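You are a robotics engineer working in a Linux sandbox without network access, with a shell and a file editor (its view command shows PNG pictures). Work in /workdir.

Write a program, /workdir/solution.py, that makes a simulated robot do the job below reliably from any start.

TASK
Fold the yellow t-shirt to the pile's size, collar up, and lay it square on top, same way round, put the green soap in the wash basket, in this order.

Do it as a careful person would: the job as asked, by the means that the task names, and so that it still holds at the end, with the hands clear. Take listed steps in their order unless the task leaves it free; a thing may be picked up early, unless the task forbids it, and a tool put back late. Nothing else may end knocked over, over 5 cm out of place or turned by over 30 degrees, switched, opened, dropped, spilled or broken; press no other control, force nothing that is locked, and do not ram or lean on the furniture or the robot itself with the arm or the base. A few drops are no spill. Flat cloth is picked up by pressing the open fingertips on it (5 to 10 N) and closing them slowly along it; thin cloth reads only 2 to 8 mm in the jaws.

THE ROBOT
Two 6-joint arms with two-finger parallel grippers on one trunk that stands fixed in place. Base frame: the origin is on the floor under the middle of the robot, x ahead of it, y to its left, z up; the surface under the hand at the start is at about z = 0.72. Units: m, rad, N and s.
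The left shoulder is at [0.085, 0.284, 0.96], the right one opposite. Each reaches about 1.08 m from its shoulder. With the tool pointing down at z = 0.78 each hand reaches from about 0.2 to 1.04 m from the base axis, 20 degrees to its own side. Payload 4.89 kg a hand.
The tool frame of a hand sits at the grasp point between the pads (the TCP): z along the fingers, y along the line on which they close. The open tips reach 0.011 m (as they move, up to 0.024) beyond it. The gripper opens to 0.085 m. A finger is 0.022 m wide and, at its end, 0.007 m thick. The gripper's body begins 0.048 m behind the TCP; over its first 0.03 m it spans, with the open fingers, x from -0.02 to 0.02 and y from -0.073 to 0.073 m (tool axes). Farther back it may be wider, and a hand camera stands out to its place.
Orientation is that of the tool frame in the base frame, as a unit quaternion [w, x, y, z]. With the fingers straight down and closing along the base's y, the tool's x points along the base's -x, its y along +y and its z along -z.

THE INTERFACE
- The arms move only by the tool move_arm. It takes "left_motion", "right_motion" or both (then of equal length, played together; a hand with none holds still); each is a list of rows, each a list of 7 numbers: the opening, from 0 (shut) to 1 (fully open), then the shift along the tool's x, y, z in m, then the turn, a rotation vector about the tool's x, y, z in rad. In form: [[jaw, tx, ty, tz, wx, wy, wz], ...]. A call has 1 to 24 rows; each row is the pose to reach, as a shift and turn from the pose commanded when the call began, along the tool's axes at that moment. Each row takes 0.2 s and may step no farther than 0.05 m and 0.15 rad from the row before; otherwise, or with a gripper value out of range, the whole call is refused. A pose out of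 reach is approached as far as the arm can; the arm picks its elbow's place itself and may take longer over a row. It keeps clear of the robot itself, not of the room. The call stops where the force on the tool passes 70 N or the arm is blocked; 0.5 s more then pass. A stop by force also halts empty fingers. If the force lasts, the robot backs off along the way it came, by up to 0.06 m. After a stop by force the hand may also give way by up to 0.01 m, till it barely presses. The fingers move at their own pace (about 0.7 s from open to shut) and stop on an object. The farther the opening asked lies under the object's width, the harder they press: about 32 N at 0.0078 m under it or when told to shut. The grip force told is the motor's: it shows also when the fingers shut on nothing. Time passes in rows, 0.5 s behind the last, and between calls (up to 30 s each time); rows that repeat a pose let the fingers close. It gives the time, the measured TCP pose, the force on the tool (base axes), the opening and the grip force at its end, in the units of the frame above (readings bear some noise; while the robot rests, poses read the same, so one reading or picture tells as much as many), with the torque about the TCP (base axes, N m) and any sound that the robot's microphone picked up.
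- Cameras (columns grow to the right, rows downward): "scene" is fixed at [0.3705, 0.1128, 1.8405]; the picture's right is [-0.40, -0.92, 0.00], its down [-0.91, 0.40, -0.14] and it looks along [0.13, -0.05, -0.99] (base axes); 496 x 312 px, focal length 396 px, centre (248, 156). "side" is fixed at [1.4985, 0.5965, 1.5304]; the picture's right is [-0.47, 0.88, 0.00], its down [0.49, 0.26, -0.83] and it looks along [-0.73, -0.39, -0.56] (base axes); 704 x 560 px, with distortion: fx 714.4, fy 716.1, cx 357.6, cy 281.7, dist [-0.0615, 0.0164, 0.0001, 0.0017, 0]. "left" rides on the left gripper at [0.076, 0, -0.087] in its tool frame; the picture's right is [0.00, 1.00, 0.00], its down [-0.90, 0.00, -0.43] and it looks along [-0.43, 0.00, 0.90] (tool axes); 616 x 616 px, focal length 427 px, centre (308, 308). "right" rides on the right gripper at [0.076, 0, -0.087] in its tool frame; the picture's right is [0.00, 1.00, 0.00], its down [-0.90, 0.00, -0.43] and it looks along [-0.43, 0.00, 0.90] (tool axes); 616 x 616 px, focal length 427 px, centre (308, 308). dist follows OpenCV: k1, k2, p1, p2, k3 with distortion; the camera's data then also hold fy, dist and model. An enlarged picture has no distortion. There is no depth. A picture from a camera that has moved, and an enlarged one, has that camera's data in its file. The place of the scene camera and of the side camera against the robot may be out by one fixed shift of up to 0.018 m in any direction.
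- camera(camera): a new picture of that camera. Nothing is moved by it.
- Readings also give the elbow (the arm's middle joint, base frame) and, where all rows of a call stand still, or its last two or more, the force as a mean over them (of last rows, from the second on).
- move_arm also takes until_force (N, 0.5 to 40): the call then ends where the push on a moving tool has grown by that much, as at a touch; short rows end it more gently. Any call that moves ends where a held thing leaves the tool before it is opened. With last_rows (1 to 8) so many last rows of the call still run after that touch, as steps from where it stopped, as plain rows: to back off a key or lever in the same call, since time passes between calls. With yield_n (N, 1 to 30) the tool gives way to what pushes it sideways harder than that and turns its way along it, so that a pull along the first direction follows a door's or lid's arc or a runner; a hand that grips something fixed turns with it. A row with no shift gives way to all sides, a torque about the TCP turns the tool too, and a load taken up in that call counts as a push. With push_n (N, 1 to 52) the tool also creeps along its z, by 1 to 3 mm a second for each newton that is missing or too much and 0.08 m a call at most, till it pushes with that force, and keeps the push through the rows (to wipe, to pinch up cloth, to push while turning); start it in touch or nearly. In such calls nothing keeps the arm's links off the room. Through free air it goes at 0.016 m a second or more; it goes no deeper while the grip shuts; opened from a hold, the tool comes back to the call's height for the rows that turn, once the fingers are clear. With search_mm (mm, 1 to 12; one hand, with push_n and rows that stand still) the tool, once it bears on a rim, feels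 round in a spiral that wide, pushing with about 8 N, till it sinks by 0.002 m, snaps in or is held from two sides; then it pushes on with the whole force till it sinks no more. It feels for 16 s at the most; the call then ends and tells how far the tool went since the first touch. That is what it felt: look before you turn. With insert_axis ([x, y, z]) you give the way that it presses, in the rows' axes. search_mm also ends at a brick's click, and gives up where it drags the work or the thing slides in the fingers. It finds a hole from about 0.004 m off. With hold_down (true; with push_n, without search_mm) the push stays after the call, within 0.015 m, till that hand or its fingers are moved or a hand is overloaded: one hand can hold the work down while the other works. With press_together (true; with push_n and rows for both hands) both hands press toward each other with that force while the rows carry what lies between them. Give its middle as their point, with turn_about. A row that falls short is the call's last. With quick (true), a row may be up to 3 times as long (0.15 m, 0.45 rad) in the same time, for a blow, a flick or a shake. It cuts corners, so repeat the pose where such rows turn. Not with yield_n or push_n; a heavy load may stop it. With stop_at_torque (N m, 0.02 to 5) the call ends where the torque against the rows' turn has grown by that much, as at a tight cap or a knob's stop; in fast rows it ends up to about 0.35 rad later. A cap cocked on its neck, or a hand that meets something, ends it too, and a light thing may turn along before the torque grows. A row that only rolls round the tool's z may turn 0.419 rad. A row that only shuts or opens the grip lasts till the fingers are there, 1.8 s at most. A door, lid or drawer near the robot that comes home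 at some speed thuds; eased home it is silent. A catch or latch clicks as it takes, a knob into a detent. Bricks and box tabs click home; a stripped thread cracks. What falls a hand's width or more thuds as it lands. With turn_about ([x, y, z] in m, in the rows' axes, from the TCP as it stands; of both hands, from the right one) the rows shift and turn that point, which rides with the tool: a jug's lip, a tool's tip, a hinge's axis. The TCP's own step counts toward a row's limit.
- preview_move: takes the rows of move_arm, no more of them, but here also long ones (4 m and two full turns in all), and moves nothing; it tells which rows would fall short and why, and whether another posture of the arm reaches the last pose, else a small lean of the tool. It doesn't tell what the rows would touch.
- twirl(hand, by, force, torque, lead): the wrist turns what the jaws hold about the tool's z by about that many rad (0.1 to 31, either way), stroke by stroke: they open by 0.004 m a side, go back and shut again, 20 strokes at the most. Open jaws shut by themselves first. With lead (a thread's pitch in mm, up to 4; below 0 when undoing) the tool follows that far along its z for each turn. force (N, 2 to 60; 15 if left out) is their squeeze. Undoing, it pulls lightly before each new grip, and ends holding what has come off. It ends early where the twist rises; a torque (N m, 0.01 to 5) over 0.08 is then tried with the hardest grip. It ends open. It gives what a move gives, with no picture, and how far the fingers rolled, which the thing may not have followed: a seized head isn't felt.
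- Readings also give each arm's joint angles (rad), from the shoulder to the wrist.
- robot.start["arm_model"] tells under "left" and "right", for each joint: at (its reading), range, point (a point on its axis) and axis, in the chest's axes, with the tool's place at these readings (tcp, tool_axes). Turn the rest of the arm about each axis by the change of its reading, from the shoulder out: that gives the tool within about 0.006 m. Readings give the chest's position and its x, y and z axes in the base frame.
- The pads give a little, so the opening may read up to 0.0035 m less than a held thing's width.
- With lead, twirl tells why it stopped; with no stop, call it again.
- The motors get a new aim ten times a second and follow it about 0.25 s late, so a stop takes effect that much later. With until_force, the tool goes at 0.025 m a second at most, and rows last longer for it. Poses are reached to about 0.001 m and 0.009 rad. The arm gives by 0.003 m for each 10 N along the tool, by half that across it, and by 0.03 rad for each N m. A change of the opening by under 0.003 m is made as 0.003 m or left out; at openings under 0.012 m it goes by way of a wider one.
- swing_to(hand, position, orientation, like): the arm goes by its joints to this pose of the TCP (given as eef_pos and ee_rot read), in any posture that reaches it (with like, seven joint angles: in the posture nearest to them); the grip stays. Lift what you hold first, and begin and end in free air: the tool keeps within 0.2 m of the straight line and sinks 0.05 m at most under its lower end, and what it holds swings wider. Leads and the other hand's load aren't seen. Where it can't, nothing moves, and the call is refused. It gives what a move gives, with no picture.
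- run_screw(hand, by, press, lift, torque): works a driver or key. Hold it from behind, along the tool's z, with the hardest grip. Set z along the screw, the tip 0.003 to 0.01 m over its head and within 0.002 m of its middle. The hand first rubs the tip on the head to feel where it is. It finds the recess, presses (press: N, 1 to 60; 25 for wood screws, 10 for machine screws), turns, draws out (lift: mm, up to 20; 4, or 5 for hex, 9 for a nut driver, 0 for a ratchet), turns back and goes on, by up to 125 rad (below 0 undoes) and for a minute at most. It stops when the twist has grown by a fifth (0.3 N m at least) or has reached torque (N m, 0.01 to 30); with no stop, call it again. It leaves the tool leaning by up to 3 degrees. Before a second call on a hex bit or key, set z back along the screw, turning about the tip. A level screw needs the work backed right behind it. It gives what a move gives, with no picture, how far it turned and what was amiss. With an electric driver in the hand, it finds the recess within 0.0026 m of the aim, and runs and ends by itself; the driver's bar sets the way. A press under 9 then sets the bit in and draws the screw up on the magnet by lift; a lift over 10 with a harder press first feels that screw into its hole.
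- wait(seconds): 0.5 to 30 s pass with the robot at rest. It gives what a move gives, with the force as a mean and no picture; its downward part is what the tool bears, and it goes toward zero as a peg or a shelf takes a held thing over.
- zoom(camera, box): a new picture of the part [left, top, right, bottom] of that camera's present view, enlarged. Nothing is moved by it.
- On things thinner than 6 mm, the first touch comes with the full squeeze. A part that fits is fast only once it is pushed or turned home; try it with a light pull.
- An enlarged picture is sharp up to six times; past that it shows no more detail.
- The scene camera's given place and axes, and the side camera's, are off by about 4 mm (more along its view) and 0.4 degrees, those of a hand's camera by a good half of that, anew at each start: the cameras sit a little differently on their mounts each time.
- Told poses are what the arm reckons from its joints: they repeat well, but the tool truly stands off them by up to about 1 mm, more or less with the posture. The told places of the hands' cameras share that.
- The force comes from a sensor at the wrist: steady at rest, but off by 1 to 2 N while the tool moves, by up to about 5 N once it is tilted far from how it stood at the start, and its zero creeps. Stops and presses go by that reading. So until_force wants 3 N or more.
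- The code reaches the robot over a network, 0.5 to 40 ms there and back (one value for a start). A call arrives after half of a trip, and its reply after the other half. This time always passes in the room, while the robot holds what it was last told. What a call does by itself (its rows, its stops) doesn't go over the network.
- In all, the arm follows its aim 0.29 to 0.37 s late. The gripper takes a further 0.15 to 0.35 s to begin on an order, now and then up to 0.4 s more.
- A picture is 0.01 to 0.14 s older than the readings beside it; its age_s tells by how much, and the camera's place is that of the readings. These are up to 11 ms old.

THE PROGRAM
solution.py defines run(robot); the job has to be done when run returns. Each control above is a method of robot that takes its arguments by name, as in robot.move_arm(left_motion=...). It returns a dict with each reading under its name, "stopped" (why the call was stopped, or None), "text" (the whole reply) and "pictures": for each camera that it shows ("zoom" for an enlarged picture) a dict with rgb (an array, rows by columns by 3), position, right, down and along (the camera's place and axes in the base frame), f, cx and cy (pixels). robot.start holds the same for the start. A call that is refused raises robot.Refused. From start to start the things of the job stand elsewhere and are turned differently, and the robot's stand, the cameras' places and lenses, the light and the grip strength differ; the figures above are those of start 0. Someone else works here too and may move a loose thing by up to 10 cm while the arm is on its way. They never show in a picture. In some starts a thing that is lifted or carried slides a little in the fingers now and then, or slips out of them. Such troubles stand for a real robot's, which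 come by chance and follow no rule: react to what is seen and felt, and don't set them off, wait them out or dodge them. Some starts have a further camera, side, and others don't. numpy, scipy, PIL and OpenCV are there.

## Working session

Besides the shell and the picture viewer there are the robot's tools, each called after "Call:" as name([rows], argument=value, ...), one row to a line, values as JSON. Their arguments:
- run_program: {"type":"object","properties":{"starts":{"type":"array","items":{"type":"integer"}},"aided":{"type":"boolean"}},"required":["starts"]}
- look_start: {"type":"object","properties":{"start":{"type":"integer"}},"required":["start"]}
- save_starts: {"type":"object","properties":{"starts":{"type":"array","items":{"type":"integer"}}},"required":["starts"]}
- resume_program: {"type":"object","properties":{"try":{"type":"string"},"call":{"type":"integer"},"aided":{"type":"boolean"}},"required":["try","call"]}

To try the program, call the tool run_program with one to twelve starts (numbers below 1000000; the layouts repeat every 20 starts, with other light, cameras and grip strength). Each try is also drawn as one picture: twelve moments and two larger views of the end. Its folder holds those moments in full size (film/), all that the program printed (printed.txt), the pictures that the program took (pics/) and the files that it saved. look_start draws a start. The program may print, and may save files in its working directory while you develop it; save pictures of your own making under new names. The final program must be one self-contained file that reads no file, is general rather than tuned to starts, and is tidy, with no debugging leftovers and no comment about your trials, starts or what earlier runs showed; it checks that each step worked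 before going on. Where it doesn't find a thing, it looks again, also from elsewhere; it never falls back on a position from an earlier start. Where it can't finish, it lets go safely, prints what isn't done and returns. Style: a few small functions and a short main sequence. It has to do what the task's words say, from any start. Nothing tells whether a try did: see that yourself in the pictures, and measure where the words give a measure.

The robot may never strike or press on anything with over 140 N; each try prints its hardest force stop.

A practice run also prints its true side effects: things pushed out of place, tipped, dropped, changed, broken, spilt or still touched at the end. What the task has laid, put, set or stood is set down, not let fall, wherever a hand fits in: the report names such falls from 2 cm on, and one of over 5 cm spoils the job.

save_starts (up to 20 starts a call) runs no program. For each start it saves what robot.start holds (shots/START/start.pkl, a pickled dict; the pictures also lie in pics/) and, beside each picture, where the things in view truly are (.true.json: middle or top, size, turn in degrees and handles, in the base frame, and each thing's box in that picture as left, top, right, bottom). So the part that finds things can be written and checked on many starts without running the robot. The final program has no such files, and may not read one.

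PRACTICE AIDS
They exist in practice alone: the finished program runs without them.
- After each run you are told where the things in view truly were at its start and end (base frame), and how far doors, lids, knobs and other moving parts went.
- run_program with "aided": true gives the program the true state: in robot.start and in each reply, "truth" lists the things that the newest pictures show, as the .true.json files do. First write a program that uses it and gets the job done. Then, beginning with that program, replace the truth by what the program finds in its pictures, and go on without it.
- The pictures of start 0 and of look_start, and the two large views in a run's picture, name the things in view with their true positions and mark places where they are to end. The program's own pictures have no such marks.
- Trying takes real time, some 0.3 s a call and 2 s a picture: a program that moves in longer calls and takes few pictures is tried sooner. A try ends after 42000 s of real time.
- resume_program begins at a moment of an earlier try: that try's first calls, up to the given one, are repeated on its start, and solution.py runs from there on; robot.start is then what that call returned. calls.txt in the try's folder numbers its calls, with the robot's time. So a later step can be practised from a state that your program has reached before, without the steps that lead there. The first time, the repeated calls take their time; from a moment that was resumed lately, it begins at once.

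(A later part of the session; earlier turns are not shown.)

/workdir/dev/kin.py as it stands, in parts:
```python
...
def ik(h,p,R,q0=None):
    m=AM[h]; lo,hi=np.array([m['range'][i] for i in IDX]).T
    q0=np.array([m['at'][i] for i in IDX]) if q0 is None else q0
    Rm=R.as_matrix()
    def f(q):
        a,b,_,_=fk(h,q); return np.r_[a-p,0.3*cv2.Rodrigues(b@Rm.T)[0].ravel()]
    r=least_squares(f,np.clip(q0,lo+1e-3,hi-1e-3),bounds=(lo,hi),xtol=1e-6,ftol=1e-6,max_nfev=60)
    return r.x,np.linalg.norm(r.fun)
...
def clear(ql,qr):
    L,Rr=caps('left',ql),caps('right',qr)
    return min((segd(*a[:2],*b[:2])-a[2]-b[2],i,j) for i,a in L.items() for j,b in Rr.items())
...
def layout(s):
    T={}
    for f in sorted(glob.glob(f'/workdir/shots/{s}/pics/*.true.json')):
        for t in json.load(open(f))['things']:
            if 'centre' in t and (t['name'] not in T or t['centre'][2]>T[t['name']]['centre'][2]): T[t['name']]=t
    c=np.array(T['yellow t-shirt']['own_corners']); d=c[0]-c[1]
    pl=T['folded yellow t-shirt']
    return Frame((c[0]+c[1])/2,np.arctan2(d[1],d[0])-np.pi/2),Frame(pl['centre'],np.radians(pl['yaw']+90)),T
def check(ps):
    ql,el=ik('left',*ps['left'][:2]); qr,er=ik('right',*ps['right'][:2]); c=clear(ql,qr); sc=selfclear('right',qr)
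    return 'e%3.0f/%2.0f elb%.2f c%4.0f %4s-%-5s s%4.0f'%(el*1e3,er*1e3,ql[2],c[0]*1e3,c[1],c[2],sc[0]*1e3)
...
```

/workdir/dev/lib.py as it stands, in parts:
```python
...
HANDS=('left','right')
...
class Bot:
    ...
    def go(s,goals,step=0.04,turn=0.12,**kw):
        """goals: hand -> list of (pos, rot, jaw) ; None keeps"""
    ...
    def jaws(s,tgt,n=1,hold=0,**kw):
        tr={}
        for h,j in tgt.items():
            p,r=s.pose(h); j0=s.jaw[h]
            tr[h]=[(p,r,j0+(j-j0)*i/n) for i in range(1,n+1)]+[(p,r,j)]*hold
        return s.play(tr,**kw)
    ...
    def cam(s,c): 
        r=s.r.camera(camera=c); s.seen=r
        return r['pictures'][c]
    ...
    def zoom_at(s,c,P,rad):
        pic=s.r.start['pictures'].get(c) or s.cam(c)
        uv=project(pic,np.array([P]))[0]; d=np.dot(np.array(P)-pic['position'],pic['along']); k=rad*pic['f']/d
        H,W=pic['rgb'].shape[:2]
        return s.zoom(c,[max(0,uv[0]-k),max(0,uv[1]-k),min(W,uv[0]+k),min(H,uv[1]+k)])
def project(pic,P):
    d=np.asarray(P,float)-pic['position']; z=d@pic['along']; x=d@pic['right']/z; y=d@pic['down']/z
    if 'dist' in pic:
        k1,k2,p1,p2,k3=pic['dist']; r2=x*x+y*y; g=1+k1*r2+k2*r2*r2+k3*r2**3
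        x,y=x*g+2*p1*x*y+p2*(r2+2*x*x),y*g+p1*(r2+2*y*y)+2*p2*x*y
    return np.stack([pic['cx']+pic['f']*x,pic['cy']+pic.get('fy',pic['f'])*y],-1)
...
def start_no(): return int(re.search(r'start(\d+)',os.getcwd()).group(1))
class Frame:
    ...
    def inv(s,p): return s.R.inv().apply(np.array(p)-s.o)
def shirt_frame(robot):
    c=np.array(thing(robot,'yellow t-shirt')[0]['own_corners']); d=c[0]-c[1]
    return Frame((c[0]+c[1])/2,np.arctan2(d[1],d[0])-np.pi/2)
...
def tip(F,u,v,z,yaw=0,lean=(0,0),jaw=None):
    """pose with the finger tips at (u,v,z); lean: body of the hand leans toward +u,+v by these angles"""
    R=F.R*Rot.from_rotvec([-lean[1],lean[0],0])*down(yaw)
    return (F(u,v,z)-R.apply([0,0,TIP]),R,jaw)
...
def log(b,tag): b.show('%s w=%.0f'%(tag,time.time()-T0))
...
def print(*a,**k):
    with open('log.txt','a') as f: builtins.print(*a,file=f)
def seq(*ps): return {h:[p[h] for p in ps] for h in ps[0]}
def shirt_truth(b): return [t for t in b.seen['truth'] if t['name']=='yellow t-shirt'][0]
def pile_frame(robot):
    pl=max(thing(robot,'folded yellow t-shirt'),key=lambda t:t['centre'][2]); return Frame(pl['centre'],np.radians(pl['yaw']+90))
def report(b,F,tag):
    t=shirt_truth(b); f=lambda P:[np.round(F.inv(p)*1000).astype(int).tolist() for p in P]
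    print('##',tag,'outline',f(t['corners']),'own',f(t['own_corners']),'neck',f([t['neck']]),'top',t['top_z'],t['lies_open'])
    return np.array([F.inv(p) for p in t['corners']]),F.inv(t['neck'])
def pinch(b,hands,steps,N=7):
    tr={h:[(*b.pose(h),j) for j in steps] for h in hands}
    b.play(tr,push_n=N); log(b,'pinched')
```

View /workdir/dev/v.png

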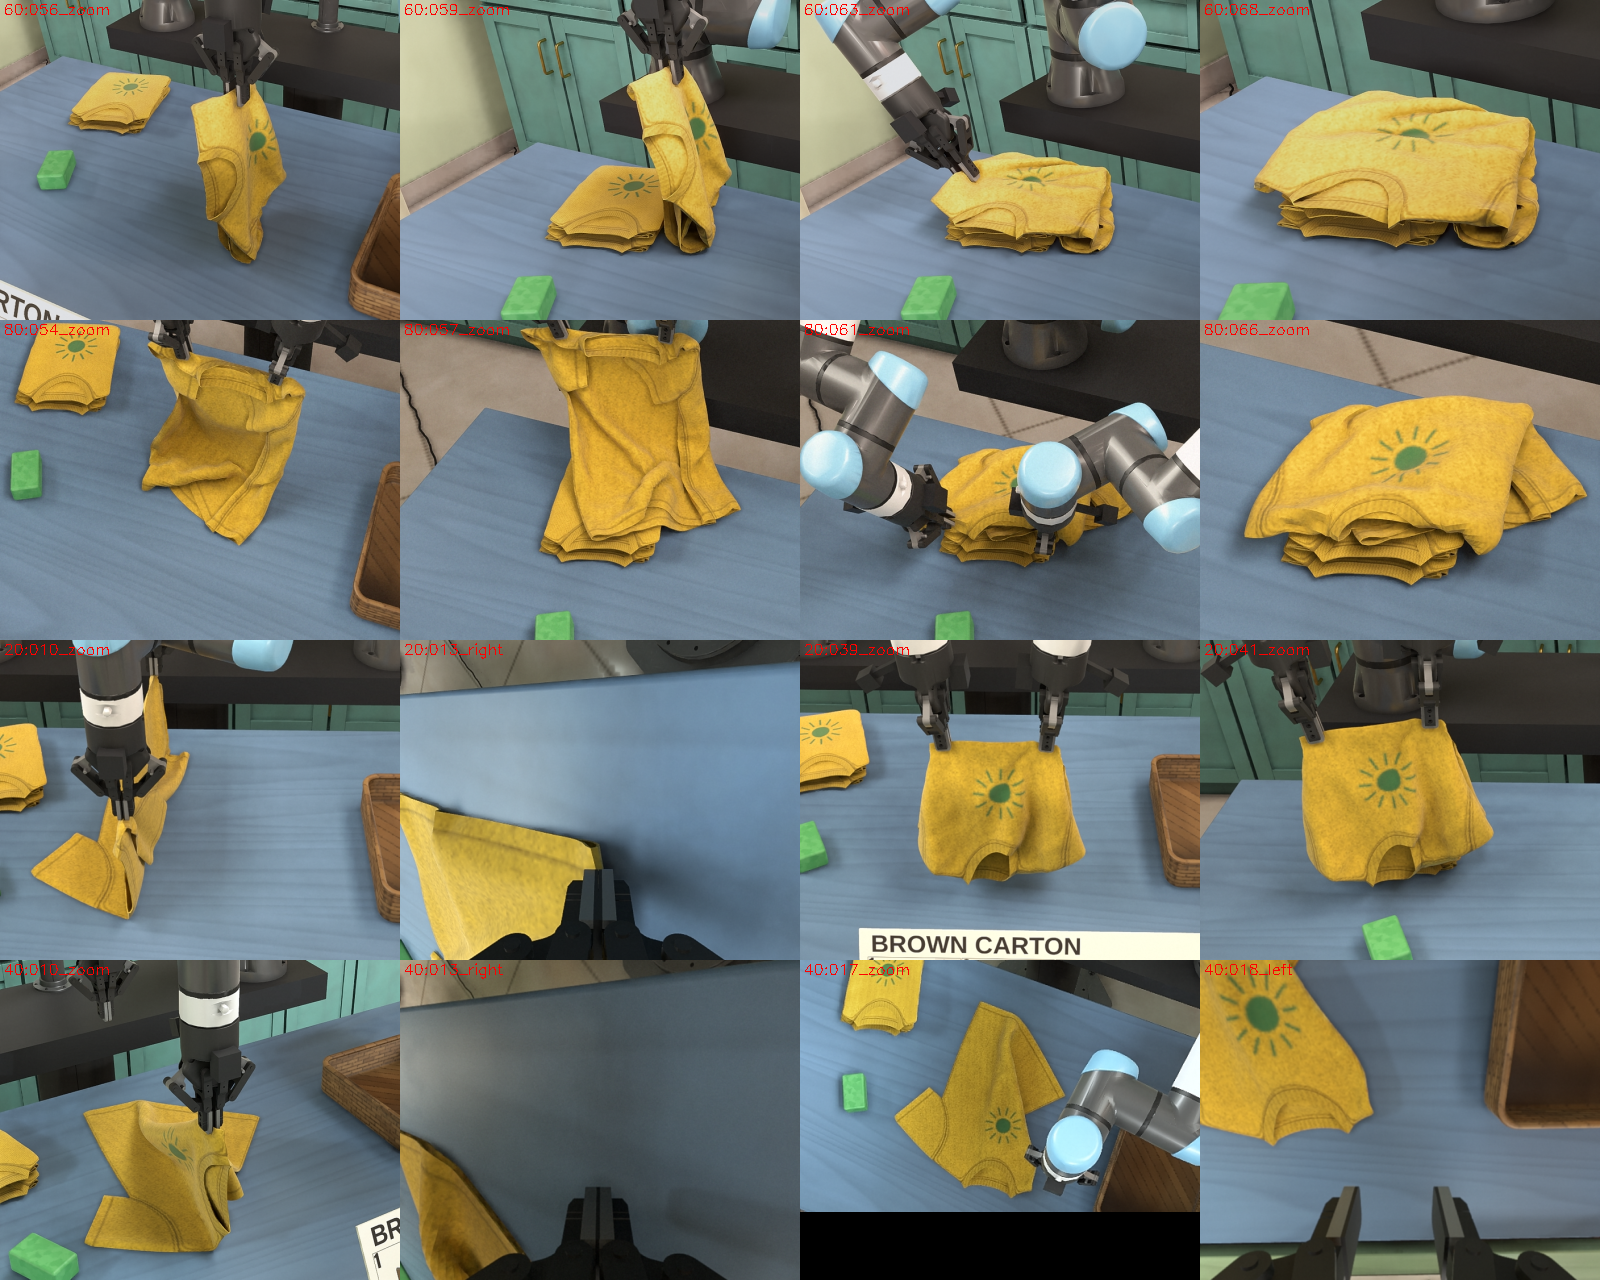

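```bash
cd /workdir; grep -B1 -A1 blocked runs/005_start20/log.txt runs/005_start100/log.txt runs/005_start80/log.txt -h | sed -E 's/ F=\[[^]]*\]//g' | cut -c1-150; cat > dev/col.py <<'E'
import sys; sys.path.insert(0,'/workdir/dev')
from kin import *
import collections
S=collections.defaultdict(list)
for s in range(20):
    d=pickle.load(open(f'/workdir/shots/{s}/start.pkl','rb')); F,G,T=layout(s)
    bk=np.array(T['wash basket']['centre']); so=np.array(T['green soap']['centre'])
    pts={'shirt':[F(u,v,0.002) for u in (0.05,0.15,0.36) for v in (-0.12,0.12)],'pile':[G(0.02,v,0.042) for v in (-0.06,0.06)],'soap':[so+[0,0,0.018]],
      'bfloor':[bk+[a,b,-0.024] for a in(-0.05,0.05) for b in (-0.03,0.03)],'table':[F(u,v) for u,v in ((0.5,0),(0.55,0.2),(0.1,0.22),(0.55,-0.1))],'green':[F(0.72,v) for v in (-0.4,0.4)],'print':[F(0.29,0,0.002)]}
    for c,p in d['pictures'].items():
        hsv=cv2.cvtColor(cv2.blur(p['rgb'],(3,3)).astype(np.float32)/255,cv2.COLOR_RGB2HSV)
        for k,P in pts.items():
            for uv in project(p,np.array(P)):
                x,y=int(uv[0]),int(uv[1])
                if 0<=x<hsv.shape[1] and 0<=y<hsv.shape[0] and (hsv[y,x,1]>0.2 or k in('table','green')) and hsv[y,x,2]>0.2: S[k,'hand' if c in HANDS else c].append(hsv[y,x])
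for k in sorted(S):
    a=np.array(S[k]); print(k,len(a),*['%s %s'%(n,np.round(np.percentile(a[:,i],[0,5,50,95,100]),2 if i else 0)) for i,n in enumerate('HSV')])
E
python3 dev/col.py
```

```text
open w=2937 t=67.2 | l p=[0.3029, -0.2751, 0.8329] o=0.0261 g=0 | r p=[0.3508, -0.4194, 0.8402] o=0.0252 g=0
stopped: stopped in row 1 (left hand): the arm was blocked (arm near the other arm); the commanded pose is now the measured one
off w=2939 t=67.8 | l p=[0.3029, -0.2751, 0.833] o=0.0261 g=0 | r p=[0.3508, -0.4194, 0.8402] o=0.0252 g=0
--
mid w=3014 t=67.2 | l p=[0.3654, -0.2629, 0.8844] o=0.0000 g=17 | r p=[0.4004, -0.4018, 0.8847] o=0.0039 g=20
stopped: stopped in row 5 (left hand): the arm was blocked (arm near the other arm); the commanded pose is now the measured one
down w=3069 t=68.5 | l p=[0.323, -0.2743, 0.8476] o=0.0000 g=17 | r p=[0.3593, -0.4132, 0.8487] o=0.0039 g=21
--
over w=3985 t=92.7 | l p=[0.2476, -0.2668, 1.0023] o=0.0040 g=19 | r p=[0.2878, -0.429, 1.0002] o=0.0065 g=5
stopped: stopped in row 1 (left hand): the arm was blocked (arm near the other arm); the commanded pose is now the measured one
mid w=4018 t=93.4 | l p=[0.2478, -0.2669, 1.0023] o=0.0040 g=20 | r p=[0.2876, -0.4294, 1.0005] o=0.0065 g=5
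```

```bash
cd /workdir; cat log.txt; rm log.txt; sed -i "s/    with open('log.txt','a') as f: builtins.print(\*a,file=f)/    if 'start' not in os.getcwd(): return builtins.print(*a,**k)\n    with open('log.txt','a') as f: builtins.print(*a,file=f)/" dev/lib.py; cat > dev/k2.py <<'E'
from kin import *
F,G,T=layout(0)
print('blocked cases')
for L,R_,t,ll in (([0.3029,-0.2751,0.833],[0.3508,-0.4194,0.8402],0.29,0.1),([0.323,-0.2743,0.8476],[0.3593,-0.4132,0.8487],0.25,0.3),([0.2478,-0.2669,1.0023],[0.2876,-0.4294,1.0005],0,0.2)):
    print(check({'left':(np.array(L),tip(G,0,0,0,-np.pi/2,(-t,ll))[1]),'right':(np.array(R_),tip(G,0,0,0,np.pi/2,(-t,-ll))[1])}))
print('ok case',check({'left':tip(G,-0.1045,0.076,0.055,-np.pi/2,(-0.3,0.45)),'right':tip(G,-0.1045,-0.076,0.055,np.pi/2,(-0.3,-0.2))}))
for s in range(20):
    F,G,T=layout(s); out=[]
    for (v,z,l) in ((0.055,0.2,0.3),(0.075,0.05,0.15),(0.075,0.05,0.4)):
        out.append(check({'left':tip(G,0,v,z,0,(0,l)),'right':tip(G,0,-v,z,0,(0,-l))}))
    print('%2d'%s,' | '.join(out))
E
cd dev; python3 k2.py
```

```text
('bfloor', 'hand') 78 H [25. 26. 29. 32. 33.] S [0.28 0.4  0.51 0.59 0.67] V [0.24 0.35 0.53 0.74 0.92]
('bfloor', 'scene') 69 H [ 25.  26.  30.  35. 202.] S [0.26 0.33 0.51 0.6  0.67] V [0.2  0.29 0.46 0.63 0.95]
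('bfloor', 'side') 79 H [25. 26. 29. 32. 34.] S [0.4  0.42 0.55 0.64 0.67] V [0.21 0.29 0.46 0.56 0.63]
('green', 'hand') 35 H [ 65.  78.  92. 123. 210.] S [0.08 0.09 0.21 0.26 0.29] V [0.2  0.32 0.66 0.89 1.  ]
('green', 'scene') 29 H [ 75.  77.  91. 175. 213.] S [0.13 0.17 0.23 0.29 0.32] V [0.26 0.43 0.6  0.77 0.81]
('green', 'side') 14 H [ 37.  45.  84. 152. 212.] S [0.07 0.12 0.21 0.28 0.31] V [0.4  0.48 0.7  0.91 1.  ]
('pile', 'hand') 17 H [41. 42. 44. 49. 52.] S [0.67 0.67 0.72 0.76 0.76] V [0.67 0.67 0.88 0.99 0.99]
('pile', 'scene') 30 H [ 41.  41.  44. 130. 204.] S [0.23 0.37 0.72 0.76 0.76] V [0.41 0.64 0.87 0.98 0.99]
('pile', 'side') 38 H [37. 42. 43. 48. 52.] S [0.55 0.6  0.68 0.74 0.76] V [0.68 0.71 0.92 1.   1.  ]
('print', 'hand') 23 H [102. 104. 114. 123. 131.] S [0.36 0.36 0.39 0.43 0.44] V [0.29 0.35 0.46 0.63 0.9 ]
('print', 'scene') 20 H [ 48.  53.  97. 111. 114.] S [0.39 0.39 0.48 0.59 0.66] V [0.29 0.31 0.47 0.63 0.76]
('print', 'side') 20 H [ 39.  45. 102. 116. 117.] S [0.3  0.34 0.42 0.63 0.68] V [0.33 0.34 0.5  0.89 0.91]
('shirt', 'hand') 63 H [41. 42. 44. 49. 60.] S [0.56 0.65 0.73 0.76 0.77] V [0.6  0.64 0.83 1.   1.  ]
('shirt', 'scene') 120 H [ 40.  41.  44.  49. 181.] S [0.22 0.68 0.74 0.78 0.82] V [0.25 0.6  0.82 0.96 1.  ]
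('shirt', 'side') 116 H [36. 40. 43. 46. 49.] S [0.62 0.63 0.7  0.75 0.77] V [0.51 0.6  0.85 0.96 1.  ]
('soap', 'hand') 18 H [113. 114. 122. 132. 133.] S [0.3  0.35 0.41 0.45 0.45] V [0.54 0.62 0.72 0.89 0.9 ]
('soap', 'scene') 20 H [113. 115. 121. 131. 134.] S [0.36 0.36 0.41 0.44 0.47] V [0.62 0.63 0.74 0.86 0.88]
('soap', 'side') 20 H [108. 110. 122. 133. 133.] S [0.33 0.33 0.41 0.44 0.47] V [0.57 0.64 0.75 0.83 0.93]
('table', 'hand') 68 H [ 34.  48. 209. 214. 215.] S [0.08 0.12 0.29 0.36 0.4 ] V [0.23 0.29 0.61 0.81 1.  ]
('table', 'scene') 80 H [ 15. 201. 209. 215. 218.] S [0.05 0.19 0.29 0.34 0.39] V [0.33 0.41 0.61 0.77 0.78]
('table', 'side') 80 H [ 25. 202. 210. 216. 219.] S [0.06 0.18 0.27 0.37 0.39] V [0.38 0.44 0.61 0.78 1.  ]
blocked cases
e  0/ 0 elb1.47 c   6   w2-upper s  18
e  0/ 0 elb1.61 c  39   w3-upper s  67
e  0/ 0 elb1.46 c  23 fing-upper s 108
ok case e  0/16 elb1.76 c  34   w3-sh    s  -3
 0 e  0/ 0 elb1.46 c  46 fing-fing  s 184 | e  0/ 0 elb1.50 c  57 fing-fing  s 130 | e  0/ 0 elb1.71 c 106 fing-fing  s 154
 1 e  0/ 0 elb1.02 c  46 fing-fing  s 157 | e  0/ 0 elb1.06 c  58 fing-fing  s 111 | e  0/ 0 elb1.29 c 106 fing-fing  s 129
 2 e  0/ 0 elb0.48 c  46 fing-fing  s 202 | e  0/ 0 elb0.60 c  57 fing-fing  s 148 | e  0/ 0 elb0.86 c 106 fing-fing  s 151
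 3 e  0/ 0 elb0.52 c  46 fing-fing  s 213 | e  0/ 0 elb0.64 c  57 fing-fing  s 167 | e  0/ 0 elb0.87 c 106 fing-fing  s 164
 4 e  0/ 0 elb1.14 c  46 fing-fing  s 178 | e  0/ 0 elb1.18 c  57 fing-fing  s 127 | e  0/ 0 elb1.41 c 106 fing-fing  s 147
 5 e  0/ 0 elb0.52 c  46 fing-fing  s 256 | e  0/ 0 elb0.58 c  57 fing-fing  s 217 | e  0/ 0 elb0.93 c 106 fing-fing  s 234
 6 e 20/ 0 elb0.03 c  63 fing-fing  s 287 | e 16/ 0 elb0.03 c  72 fing-fing  s 266 | e  0/ 0 elb0.59 c 106 fing-fing  s 281
 7 e  0/ 0 elb0.89 c  23   w1-upper s 178 | e  0/ 0 elb0.93 c   8   w2-upper s 119 | e  0/ 0 elb1.22 c  23   w3-sh    s 162
 8 e  0/ 0 elb1.05 c  46 fing-fing  s 193 | e  0/ 0 elb1.10 c  57 fing-fing  s 140 | e  0/ 0 elb1.33 c 106 fing-fing  s 156
 9 e  0/ 0 elb1.10 c  46 fing-fing  s 259 | e  0/ 0 elb1.14 c  57 fing-fing  s 226 | e  0/ 0 elb1.37 c 106 fing-fing  s 238
10 e  0/ 0 elb0.82 c  46 fing-fing  s 224 | e  0/ 0 elb0.88 c  57 fing-fing  s 178 | e  0/ 0 elb1.12 c 106 fing-fing  s 184
11 e  0/ 0 elb0.77 c  46 fing-fing  s 251 | e  0/ 0 elb0.81 c  57 fing-fing  s 209 | e  0/ 0 elb1.11 c 106 fing-fing  s 232
12 e  0/ 0 elb1.15 c  46 fing-fing  s 265 | e  0/ 0 elb1.18 c  57 fing-fing  s 227 | e  0/ 0 elb1.42 c 106 fing-fing  s 251
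13 e  0/ 0 elb0.72 c  46 fing-fing  s 250 | e  0/ 0 elb0.77 c  57 fing-fing  s 210 | e  0/ 0 elb1.07 c 106 fing-fing  s 227
14 e  0/ 0 elb1.15 c  46 fing-fing  s 254 | e  0/ 0 elb1.19 c  57 fing-fing  s 216 | e  0/ 0 elb1.42 c 106 fing-fing  s 230
15 e  0/ 0 elb1.00 c  46 fing-fing  s 235 | e  0/ 0 elb1.04 c  58 fing-fing  s 185 | e  0/ 0 elb1.29 c 106 fing-fing  s 209
16 e  0/ 0 elb0.88 c  46 fing-fing  s 246 | e  0/ 0 elb0.92 c  57 fing-fing  s 204 | e  0/ 0 elb1.19 c 106 fing-fing  s 220
17 e  0/ 0 elb0.45 c  46 fing-fing  s 272 | e  0/ 0 elb0.49 c  57 fing-fing  s 235 | e  0/ 0 elb0.92 c 106 fing-fing  s 262
18 e  0/ 0 elb1.14 c  46 fing-fing  s 220 | e  0/ 0 elb1.18 c  57 fing-fing  s 166 | e  0/ 0 elb1.41 c 106 fing-fing  s 185
19 e  0/ 0 elb0.73 c  46 fing-fing  s 245 | e  0/ 0 elb0.78 c  57 fing-fing  s 203 | e  0/ 0 elb1.07 c 106 fing-fing  s 219
```

```bash
cd /workdir; cat >> dev/lib.py <<'E'
def yellow(rgb):
    hsv=cv2.cvtColor(cv2.GaussianBlur(rgb,(3,3),0).astype(np.float32)/255,cv2.COLOR_RGB2HSV)
    return (hsv[...,0]>35.5)&(hsv[...,0]<66)&(hsv[...,1]>0.45)&(hsv[...,2]>0.15)
def blob(pic,F,uc,vc,z=0.006,R=0.33):
    """points (u,v) of the yellow patch nearest (uc,vc)"""
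    g=np.arange(-R,R,0.001); U,V=np.meshgrid(uc+g,vc+g,indexing='ij')
    P=F.o+np.stack([U,V,np.full_like(U,z)],-1)@F.R.as_matrix().T
    uv=project(pic,P).astype(np.float32)-0.5
    m=cv2.remap(yellow(pic['rgb']).astype(np.float32),uv[...,0],uv[...,1],cv2.INTER_LINEAR)>0.5
    m=cv2.morphologyEx(m.astype(np.uint8),cv2.MORPH_OPEN,np.ones((3,3),np.uint8))
    n,lab,st,ce=cv2.connectedComponentsWithStats(m)
    k=min((i for i in range(1,n) if st[i,4]>5000),key=lambda i:np.hypot(*(ce[i]-len(g)/2)))
    return np.stack([U[lab==k],V[lab==k]],-1)
def span(P,axis,at,half=0.01):
    q=P[np.abs(P[:,1-axis]-at)<half,axis]; return np.percentile(q,0.5),np.percentile(q,99.5)
def slow(op,step=0.0036): return list(np.arange(op-step,0.0115,-step)/0.085)+[0,0]
E
cat > dev/e5.py <<'E'
Q=np.pi/2
def look(b,F,u,v,H,back,tag,hand='right',z=0.006):
    other='left' if hand=='right' else 'right'; s=1 if other=='left' else -1
    b.go({hand:tip(F,u-back+0.076,v,H-0.111,0,jaw=1),other:tip(F,0.2,v+s*0.36,0.3,0,jaw=0.4)},step=0.048,turn=0.14); log(b,'look')
    P=blob(b.cam(hand),F,u,v,z); report(b,F,tag); b.zoom_at('side',F(u,v,0.02),H*0.55)
    u0,u1=P[:,0].min(),P[:,0].max()
    print('## mask u %.0f %.0f'%(u0*1e3,u1*1e3),[tuple(np.round(np.array(span(P,1,x))*1e3).astype(int).tolist()) for x in np.linspace(u0+0.04,u1-0.04,4)])
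    return P
def part(b,P,op):
    """spread the hands sideways before they change places"""
    return {h:(P[h][0]*[1,0,0]+[0,(P['left'][0][1]+P['right'][0][1])/2+(0.14 if h=='left' else -0.14),0.92],P[h][1],op) for h in HANDS}
def under(b,F,s,h,a=0.09,end=0.0,v0=0.0,tilt=0.6):
    far,near=('left','right') if s>0 else ('right','left'); op=0.4
    U={far:0.398,near:0.022}; sg={far:1,near:-1}
    def P(v,z,t=0,st=0,jaw=None): return {h_:tip(F,U[h_]+sg[h_]*st,v0+s*v,z,0,(0,s*t),jaw) for h_ in HANDS}
    b.go(seq(part(b,P(a,0.1),op),P(a,0.06,jaw=op),P(a,0.02,jaw=op),P(a,0.008,jaw=op)),step=0.048,turn=0.14); log(b,'at')
    pinch(b,HANDS,slow(op*0.085))
    ze=0.008+0.012*np.sin(tilt)
    b.go(seq(P(a-0.01,0.025,0,0.002),P(a-h,h,0,0.002),P(a-h,h,0,0.002),P(a+end,ze,tilt,0.002)),step=0.027); log(b,'down')
    b.jaws({h_:0.25 for h_ in HANDS})
    b.go(seq(P(a+end+0.04*np.sin(tilt),ze+0.04,tilt),P(a+end,0.12,0),part(b,P(a,0.1),op)),step=0.048,turn=0.14); log(b,'off')
def pair(Fr,vc,hv,ll=0.0,jaw=None):
    return lambda u,z,t=0:{'left':tip(Fr,u,vc+hv,z,-Q,(t,ll),jaw),'right':tip(Fr,u,vc-hv,z,Q,(t,-ll),jaw)}
def flip_hem(b,F,drag):
    P=pair(F,0,0.137,jaw=0.36)
    b.go(seq(P(0.023,0.1),P(0.023,0.03),P(0.023,0.008)),step=0.048,turn=0.14); log(b,'at')
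    pinch(b,HANDS,slow(0.0306)); P=pair(F,0,0.139)
    u0=0.0
    b.go(seq(P(0.03,0.03),P(0.10,0.2),P(0.05,0.4),P(u0,0.445)),step=0.04); log(b,'top'); b.zoom_at('side',F(0.05,0,0.2),0.33)
    b.go(seq(P(u0+0.04,0.385),P(u0+0.25,0.18,0.3)),step=0.03); b.zoom_at('side',F(0.2,0,0.1),0.3)
    e=u0+0.42+drag
    b.go(seq(P(u0+0.4,0.035,0.4),P(e,0.014,0.4)),step=0.035); log(b,'down')
    b.jaws({h:0.3 for h in HANDS}); b.go(seq(P(e+0.02,0.06,0.4),P(e-0.05,0.18,0)),step=0.048); log(b,'off')
def flip_sh(b,F,hv):
    up=0.42-0.46*(hv-0.095)-0.027
    P=pair(F,0,hv,jaw=0.36)
    b.go(seq(P(up,0.1),P(up,0.03),P(up,0.008)),step=0.048,turn=0.14); log(b,'at')
    pinch(b,HANDS,slow(0.0306)); P=pair(F,0,hv+0.002); L=up-0.012
    b.go(seq(P(up,0.03),P(0.38,0.2,-0.2),P(0.48,L+0.02,-0.5)),step=0.04); log(b,'top'); b.zoom_at('side',F(0.45,0,0.2),0.33)
    b.go(seq(P(0.44,L-0.04,-0.5),P(0.25,0.16,-0.4)),step=0.03); b.zoom_at('side',F(0.3,0,0.1),0.3)
    b.go(seq(P(0.12,0.035,-0.3),P(0.08,0.014,-0.2)),step=0.035); log(b,'down')
    b.jaws({h:0.3 for h in HANDS}); b.go(seq(P(0.07,0.06,-0.2),P(0.1,0.18,0)),step=0.048); log(b,'off')
def over(b,H,s,hem,slv,a):
    """H: frame with origin at the hem's middle, u to +x. hem, slv: the corner and the sleeve tip (u,v); a: where the edge is to be"""
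    far,near=('left','right') if s>0 else ('right','left'); op=0.36
    A={far:np.array([hem[0]-0.02,hem[1]-s*0.024]),near:np.array([slv[0]+0.024,slv[1]-s*0.04])}
    B={h:2*(a+s*0.009+s*0.008)-A[h][1]+s*0.013 for h in HANDS}
    def P(f,dz=0,jaw=None,t=0):
        o={}
        for h in HANDS:
            r=abs(A[h][1]-B[h])/2; v=A[h][1]+(B[h]-A[h][1])*(1-np.cos(np.pi*f))/2
            o[h]=tip(H,A[h][0],v,dz+0.8*r*np.sin(np.pi*f),0,(0,-s*t),jaw)
        return o
    b.go(seq(part(b,P(0),op),P(0,0.07,op),P(0,0.025,op),P(0,0.008,op)),step=0.048,turn=0.14); log(b,'at')
    pinch(b,HANDS,slow(0.0306))
    b.go(seq(*[P(f,0.016,t=0.3*f) for f in np.linspace(0.1,1,12)]),step=0.04); log(b,'down'); b.zoom_at('side',H(-0.22,0,0.02),0.28)
    b.jaws({h:0.3 for h in HANDS}); b.go(seq(P(1,0.05,t=0.3),P(1,0.12),part(b,P(1),op)),step=0.048,turn=0.14); log(b,'off')
def half(b,H,M,collar):
    u0,u1=M[:,0].min(),span(M,0,M[:,1].mean(),0.06)[1]; d=1 if collar else -1
    va,vb=span(M,1,u0+0.06 if collar else u1-0.03); vc=(va+vb)/2; hv=(vb-va)/2-0.024
    edge=np.mean([span(M,0,vc+k*hv,0.005)[0 if collar else 1] for k in (-1,1)]); up=edge+d*0.027
    P=pair(H,vc,hv,0.05,0.45)
    b.go(seq(P(up,0.1),P(up,0.04),P(up,0.014)),step=0.048,turn=0.14); log(b,'at')
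    pinch(b,HANDS,slow(0.038),9)
    va,vb=span(M,1,u1-0.05 if collar else u0+0.06); vc2=(va+vb)/2
    end=(u1-0.04 if collar else u0+0.06); r=abs(end-up)/2
    b.go(seq(*[pair(H,vc+(vc2-vc)*f,hv+0.001,0.05)(up+(end-up)*(1-np.cos(np.pi*f))/2,0.012+0.014*f+0.8*r*np.sin(np.pi*f),d*0.3*f) for f in np.linspace(0.06,1,20)]),step=0.045); log(b,'down')
    b.zoom_at('side',H(end-d*0.08,vc,0.03),0.2)
    P=pair(H,vc2,hv,0.05); b.jaws({h:0.4 for h in HANDS}); b.go(seq(P(end+d*0.015,0.07,d*0.3),P(end,0.16)),step=0.048); log(b,'off')
    return end-d*0.08,vc2
def midline(b,F,M,inb,ll,op):
    uf=M[:,0].max()-0.238; va,vb=span(M,1,uf); vc=(va+vb)/2; hv=(vb-va)/2-inb
    P=pair(F,vc,hv,ll,op/0.085)
    b.go(seq(pair(F,vc,0.12,ll,op/0.085)(uf,0.15),P(uf,0.04),P(uf,0.012)),step=0.048,turn=0.14); log(b,'at')
    pinch(b,HANDS,slow(op),10); P=pair(F,vc,hv+0.001,ll)
    b.go(seq(P(uf+0.01,0.03),P(uf+0.21,0.215)),step=0.035); log(b,'top'); b.zoom_at('side',F(0.4,0,0.11),0.2)
    b.go(seq(P(uf+0.16,0.17),P(uf,0.02,-0.4)),step=0.03); log(b,'down')
    b.jaws({h:0.4 for h in HANDS}); b.go(seq(P(uf-0.02,0.07,-0.4),P(uf,0.16)),step=0.048); log(b,'off')
    return uf+0.11,vc
def one_hand(b,H,M,G,op,inb,tilt=0.0,du=0.0,turn=False):
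    um=(M[:,0].min()+M[:,0].max())/2+du; va,vb=span(M,1,um); v=va+inb; y0=np.pi if turn else 0
    P=lambda v,z,t=0,jaw=None,y=y0:{'right':tip(H,um,v,z,y,(0,-t),jaw)}
    if turn: b.go(P(v,0.2,0,op/0.085,Q),turn=0.14)
    b.go(seq(P(v,0.1,tilt,op/0.085),P(v,0.045,tilt),P(v,0.02,tilt)),step=0.048,turn=0.14); log(b,'at')
    pinch(b,['right'],slow(op),10); b.cam('right'); L=vb-v-0.015
    b.go(seq(P(v+0.01,0.04),P(v+0.13,0.15),P(v+0.15,L+0.07),*([P(v+0.1,L+0.07,y=Q),P(v,L+0.07,y=0)] if turn else [])),step=0.035,turn=0.14); log(b,'top')
    e=-0.0945+inb-0.005; top=0.042; R=lambda v,z,t=0:{'right':tip(G,du,v,z,0,(0,-t))}
    b.go(R(e+L+0.03,top+L+0.025),step=0.04); b.zoom_at('side',G(0,0.05,0.12),0.2)
    b.go(seq(R(e+L+0.03,top+L-0.03),R(e+L-0.03,top+L-0.03),R(e,top+0.022,0.3)),step=0.025); log(b,'down'); b.zoom_at('side',G(0,0,0.05),0.17)
    b.jaws({'right':op/0.085}); b.go(seq(R(e-0.02,top+0.08,0.3),R(e,top+0.16)),step=0.04); log(b,'off')
def two_hand(b,H,M,G,op,inb,tilt=None):
    um=(M[:,0].min()+M[:,0].max())/2; va,vb=span(M,1,um); vc=(va+vb)/2; hv=(vb-va)/2-inb; S={'left':1,'right':-1}
    P=lambda h,v,z,t=0,jaw=None,Fr=H,u=um,c=vc:tip(Fr,u,c+S[h]*v,z,0,(0,S[h]*t),jaw)
    both=lambda *a,**k:{h:P(h,*a,**k) for h in HANDS}
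    if tilt is None:
        b.go({'left':[P('left',hv+0.15,0.15,0.3,op/0.085)],'right':[P('right',hv,0.1,0,op/0.085),P('right',hv,0.045),P('right',hv,0.02)]},step=0.048,turn=0.14); log(b,'at')
        pinch(b,['right'],slow(op),10); b.cam('right')
        b.go({'right':[P('right',hv,0.025,0.7)],'left':[P('left',hv+0.1,0.1,0.1),P('left',hv,0.06),P('left',hv,0.02)]},step=0.048,turn=0.14); log(b,'at')
        pinch(b,['left'],slow(op),10); b.cam('left')
    else:
        b.go(seq(both(hv+0.06,0.15,tilt,op/0.085),both(hv,0.05),both(hv,0.025,tilt)),step=0.048,turn=0.14) if 0 else b.go(seq(both(hv+0.06,0.15,tilt,op/0.085),both(hv,0.05,tilt),both(hv,0.025,tilt)),step=0.048,turn=0.14); log(b,'at')
        pinch(b,HANDS,slow(op),8); b.cam('right'); b.cam('left')
    k=hv-0.02; K=dict(Fr=G,u=0,c=0)
    b.go(seq(both(hv-0.005,0.035,0.6),both(k,0.07,0.6),both(k,0.17,0.6)),step=0.025); log(b,'top')
    b.go(both(k,0.17,0.6,**K),step=0.035); b.zoom_at('side',G(0,0,0.1),0.2)
    b.go(seq(both(k,0.042+0.05,0.6,**K),both(hv,0.042+0.025,0.45,**K)),step=0.02); log(b,'down'); b.zoom_at('side',G(0,0,0.05),0.17)
    b.jaws({h:0.4 for h in HANDS}); b.go(seq(both(hv+0.025,0.042+0.07,0.45,**K),both(hv+0.08,0.042+0.16,0.3,**K)),step=0.04); log(b,'off')
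def run(robot):
    b=Bot(robot); F=shirt_frame(robot); G=pile_frame(robot); n=start_no()//20
    if n<9:
        if n in (4,5): flip_sh(b,F,[0.12,0.16][n-4])
        else: flip_hem(b,F,0.08 if n in (2,3,6) else 0.04)
        b.go({'left':tip(F,0.25,0.3,0.35,0,jaw=0.4),'right':tip(F,0.25,-0.3,0.35,0,jaw=0.4)},step=0.048,turn=0.14)
        b.zoom_at('scene',F(0.22,0,0),0.3); b.cam('scene'); report(b,F,'flip')
        c=np.array(shirt_truth(b)['own_corners']); d=c[0]-c[1]; H=Frame((c[0]+c[1])/2,np.arctan2(d[1],d[0])-Q); c=[H.inv(p) for p in c]
        w=0.172 if n in (8,3) else 0.185
        over(b,H,1,c[0],c[3],w/2)
        b.zoom_at('scene',F(0.22,0,0),0.3); b.cam('scene'); o,_=report(b,H,'flap1'); c=[H.inv(p) for p in shirt_truth(b)['own_corners']]
        over(b,H,-1,c[1],c[2],c[1][1]+0.1665-w/2)
        M=look(b,H,-0.225,0,0.47,0.18,'strip')
        u,v=half(b,H,M,n not in (2,5))
    else:
        H=F
        under(b,F,1,0.18,end=0.01); under(b,F,-1,0.16,v0=0.02)
        M=look(b,F,0.225,0.01,0.47,0.18,'strip')
        u,v=midline(b,F,M,*[(0.022,0.0,0.055),(0.04,0.14,0.06),(0.028,0.04,0.07)][n-9])
    M=look(b,H,u,v,0.36,0.09,'packet',z=0.012)
    if n in (0,4,9): two_hand(b,H,M,G,0.055,0.036)
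    if n in (3,11): two_hand(b,H,M,G,0.065,0.035)
    if n==7: two_hand(b,H,M,G,0.06,0.018,0.25)
    if n in (1,10): one_hand(b,H,M,G,0.055,0.036)
    if n in (2,5): one_hand(b,H,M,G,0.055,0.036,turn=True)
    if n==6: one_hand(b,H,M,G,0.06,0.02,0.14)
    if n==8: one_hand(b,H,M,G,0.07,0.04,du=0.02)
    b.go({'left':tip(F,0.2,0.2,0.3,jaw=1),'right':tip(G,-0.0,0,0.3,jaw=1)},step=0.048,turn=0.14); log(b,'away')
    b.zoom_at('side',G(0,0,0.03),0.17); b.cam('right'); report(b,G,'end')
E
cat > dev/fake.py <<'E'
"""kinematic stand-in for the robot: checks row limits, reach and arm clearance"""
import sys,os; sys.path.insert(0,'/workdir/dev')
import kin,pickle,json,glob,numpy as np
from scipy.spatial.transform import Rotation as Rot
class Refused(Exception): pass
class Fake:
    Refused=Refused
    def __init__(s,n,verbose=True):
        s.start=pickle.load(open(f'/workdir/shots/{n%20}/start.pkl','rb')); T={}
        for f in glob.glob(f'/workdir/shots/{n%20}/pics/*.true.json'):
            for t in json.load(open(f))['things']: t.pop('box',None); T[json.dumps(t)]=t
        s.start['truth']=list(T.values()); s.st=dict(s.start); s.q={h:np.array(s.st[h+'_joint angles'])[kin.IDX] for h in kin.HANDS}; s.n=0; s.v=verbose
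    def pose(s,h):
        q=s.st[h+'_ee_rot']; return np.array(s.st[h+'_eef_pos']),Rot.from_quat([*q[1:],q[0]])
    def move_arm(s,**kw):
        s.n+=1; M={h:kw[h+'_motion'] for h in kin.HANDS if h+'_motion' in kw}; P={h:s.pose(h) for h in M}; N=len(next(iter(M.values()))); worst=(1,); err=(0,)
        assert N<=24
        for h,rows in M.items():
            a=np.vstack([np.zeros(7),rows]); assert len(rows)==N and a[:,0].min()>=0 and a[:,0].max()<=1
            assert np.linalg.norm(np.diff(a[:,1:4],axis=0),axis=1).max()<=0.05,'step'
            R=Rot.from_rotvec(a[:,4:]); assert (R[:-1].inv()*R[1:]).magnitude().max()<=0.15,'turn'
        for i in sorted({*range(1,N,3),N-1}):
            for h,rows in M.items():
                p=P[h][0]+P[h][1].apply(rows[i][1:4]); R=P[h][1]*Rot.from_rotvec(rows[i][4:]); s.q[h],e=kin.ik(h,p,R,s.q[h]); err=max(err,(e,h,np.round(p,2).tolist()))
                x=R.as_quat(); s.st[h+'_eef_pos']=list(np.round(p,4)); s.st[h+'_ee_rot']=[x[3],*x[:3]]; s.st[h+'_opening']=max(0.004,rows[i][0]*0.085)
            worst=min(worst,kin.clear(s.q['left'],s.q['right']))
        s.st['time_s']+=N*0.2+0.5
        if err[0]>0.002 or worst[0]<0.045: print('  call',s.n,sys._getframe(2).f_back.f_code.co_name,sys._getframe(2).f_back.f_lineno,'err %.0f'%(err[0]*1e3),err[1:] if err[0]>0.002 else '','clear %.0f'%(worst[0]*1e3),worst[1:])
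        return dict(s.st)
    def camera(s,camera): return dict(s.st)
    def zoom(s,camera,box): return {'pictures':{'zoom':None}}
E
cat > dev/dry5.py <<'E'
import sys; sys.path.insert(0,'/workdir/dev')
import fake,numpy as np
src=open('/workdir/solution.py').read()
for n in map(int,sys.argv[1:]):
    g={}; exec(src,g); g['start_no']=lambda:n*20+18; g['print']=lambda *a,**k:None
    def blob(pic,F,u,v,z=0):
        L=0.225 if abs(abs(u)-0.225)<1e-6 else 0.115; U,V=np.meshgrid(np.arange(-L,L,0.002)+u,np.arange(-0.093,0.093,0.002)+v); return np.stack([U.ravel(),V.ravel()],-1)
    g['blob']=blob; R=fake.Fake(18)
    t=[t for t in R.start['truth'] if 'own_corners' in t][0]; t2=dict(t); t2['own_corners']=[[0.81,0.197,0.72],[0.81,-0.136,0.72],[0.464,-0.222,0.72],[0.464,0.282,0.72]]
    g['shirt_truth']=lambda b:t2
    print('variant',n); g['run'](R); print('  t=',R.st['time_s'])
E
cat dev/lib.py dev/e5.py > solution.py; python3 dev/dry5.py 0 2 4 7 9 10 11
```

```text
variant 0
  call 19 look 133 err 64 ('left', [1.01, 0.39, 1.04]) clear 191 ('elb', 'fing')
  call 25 look 133 err 64 ('left', [1.01, 0.39, 1.04]) clear 108 ('w3', 'w3')
  call 26 two_hand 225 err 4 ('left', [0.94, 0.36, 1.01]) clear 188 ('fing', 'w3')
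  t= 84.7
variant 2
  call 7 flip_hem 162 err 18 ('right', [0.85, -0.11, 0.8]) clear 194 ('w3', 'w3')
  call 19 look 133 err 64 ('left', [1.01, 0.39, 1.04]) clear 191 ('elb', 'fing')
  call 20 half 192 err 29 ('left', [0.97, 0.34, 1.01]) clear 63 ('w3', 'w3')
  call 25 look 133 err 64 ('left', [1.01, 0.39, 1.04]) clear 105 ('w3', 'w3')
  call 35 run 264 err 2 ('left', [0.92, 0.36, 1.04]) clear 433 ('elb', 'elb')
  t= 87.30000000000001
variant 4
  call 19 look 133 err 64 ('left', [1.01, 0.39, 1.04]) clear 191 ('elb', 'fing')
  call 25 look 133 err 64 ('left', [1.01, 0.39, 1.04]) clear 108 ('w3', 'w3')
  call 26 two_hand 225 err 4 ('left', [0.94, 0.36, 1.01]) clear 188 ('fing', 'w3')
  t= 83.5
variant 7
  call 19 look 133 err 64 ('left', [1.01, 0.39, 1.04]) clear 191 ('elb', 'fing')
  call 25 look 133 err 64 ('left', [1.01, 0.39, 1.04]) clear 108 ('w3', 'w3')
  call 26 two_hand 230 err 5 ('left', [0.94, 0.34, 1.01]) clear 75 ('fing', 'fing')
  t= 78.9
variant 9
  t= 69.6
variant 10
  t= 62.6
variant 11
  t= 71.20000000000002
```

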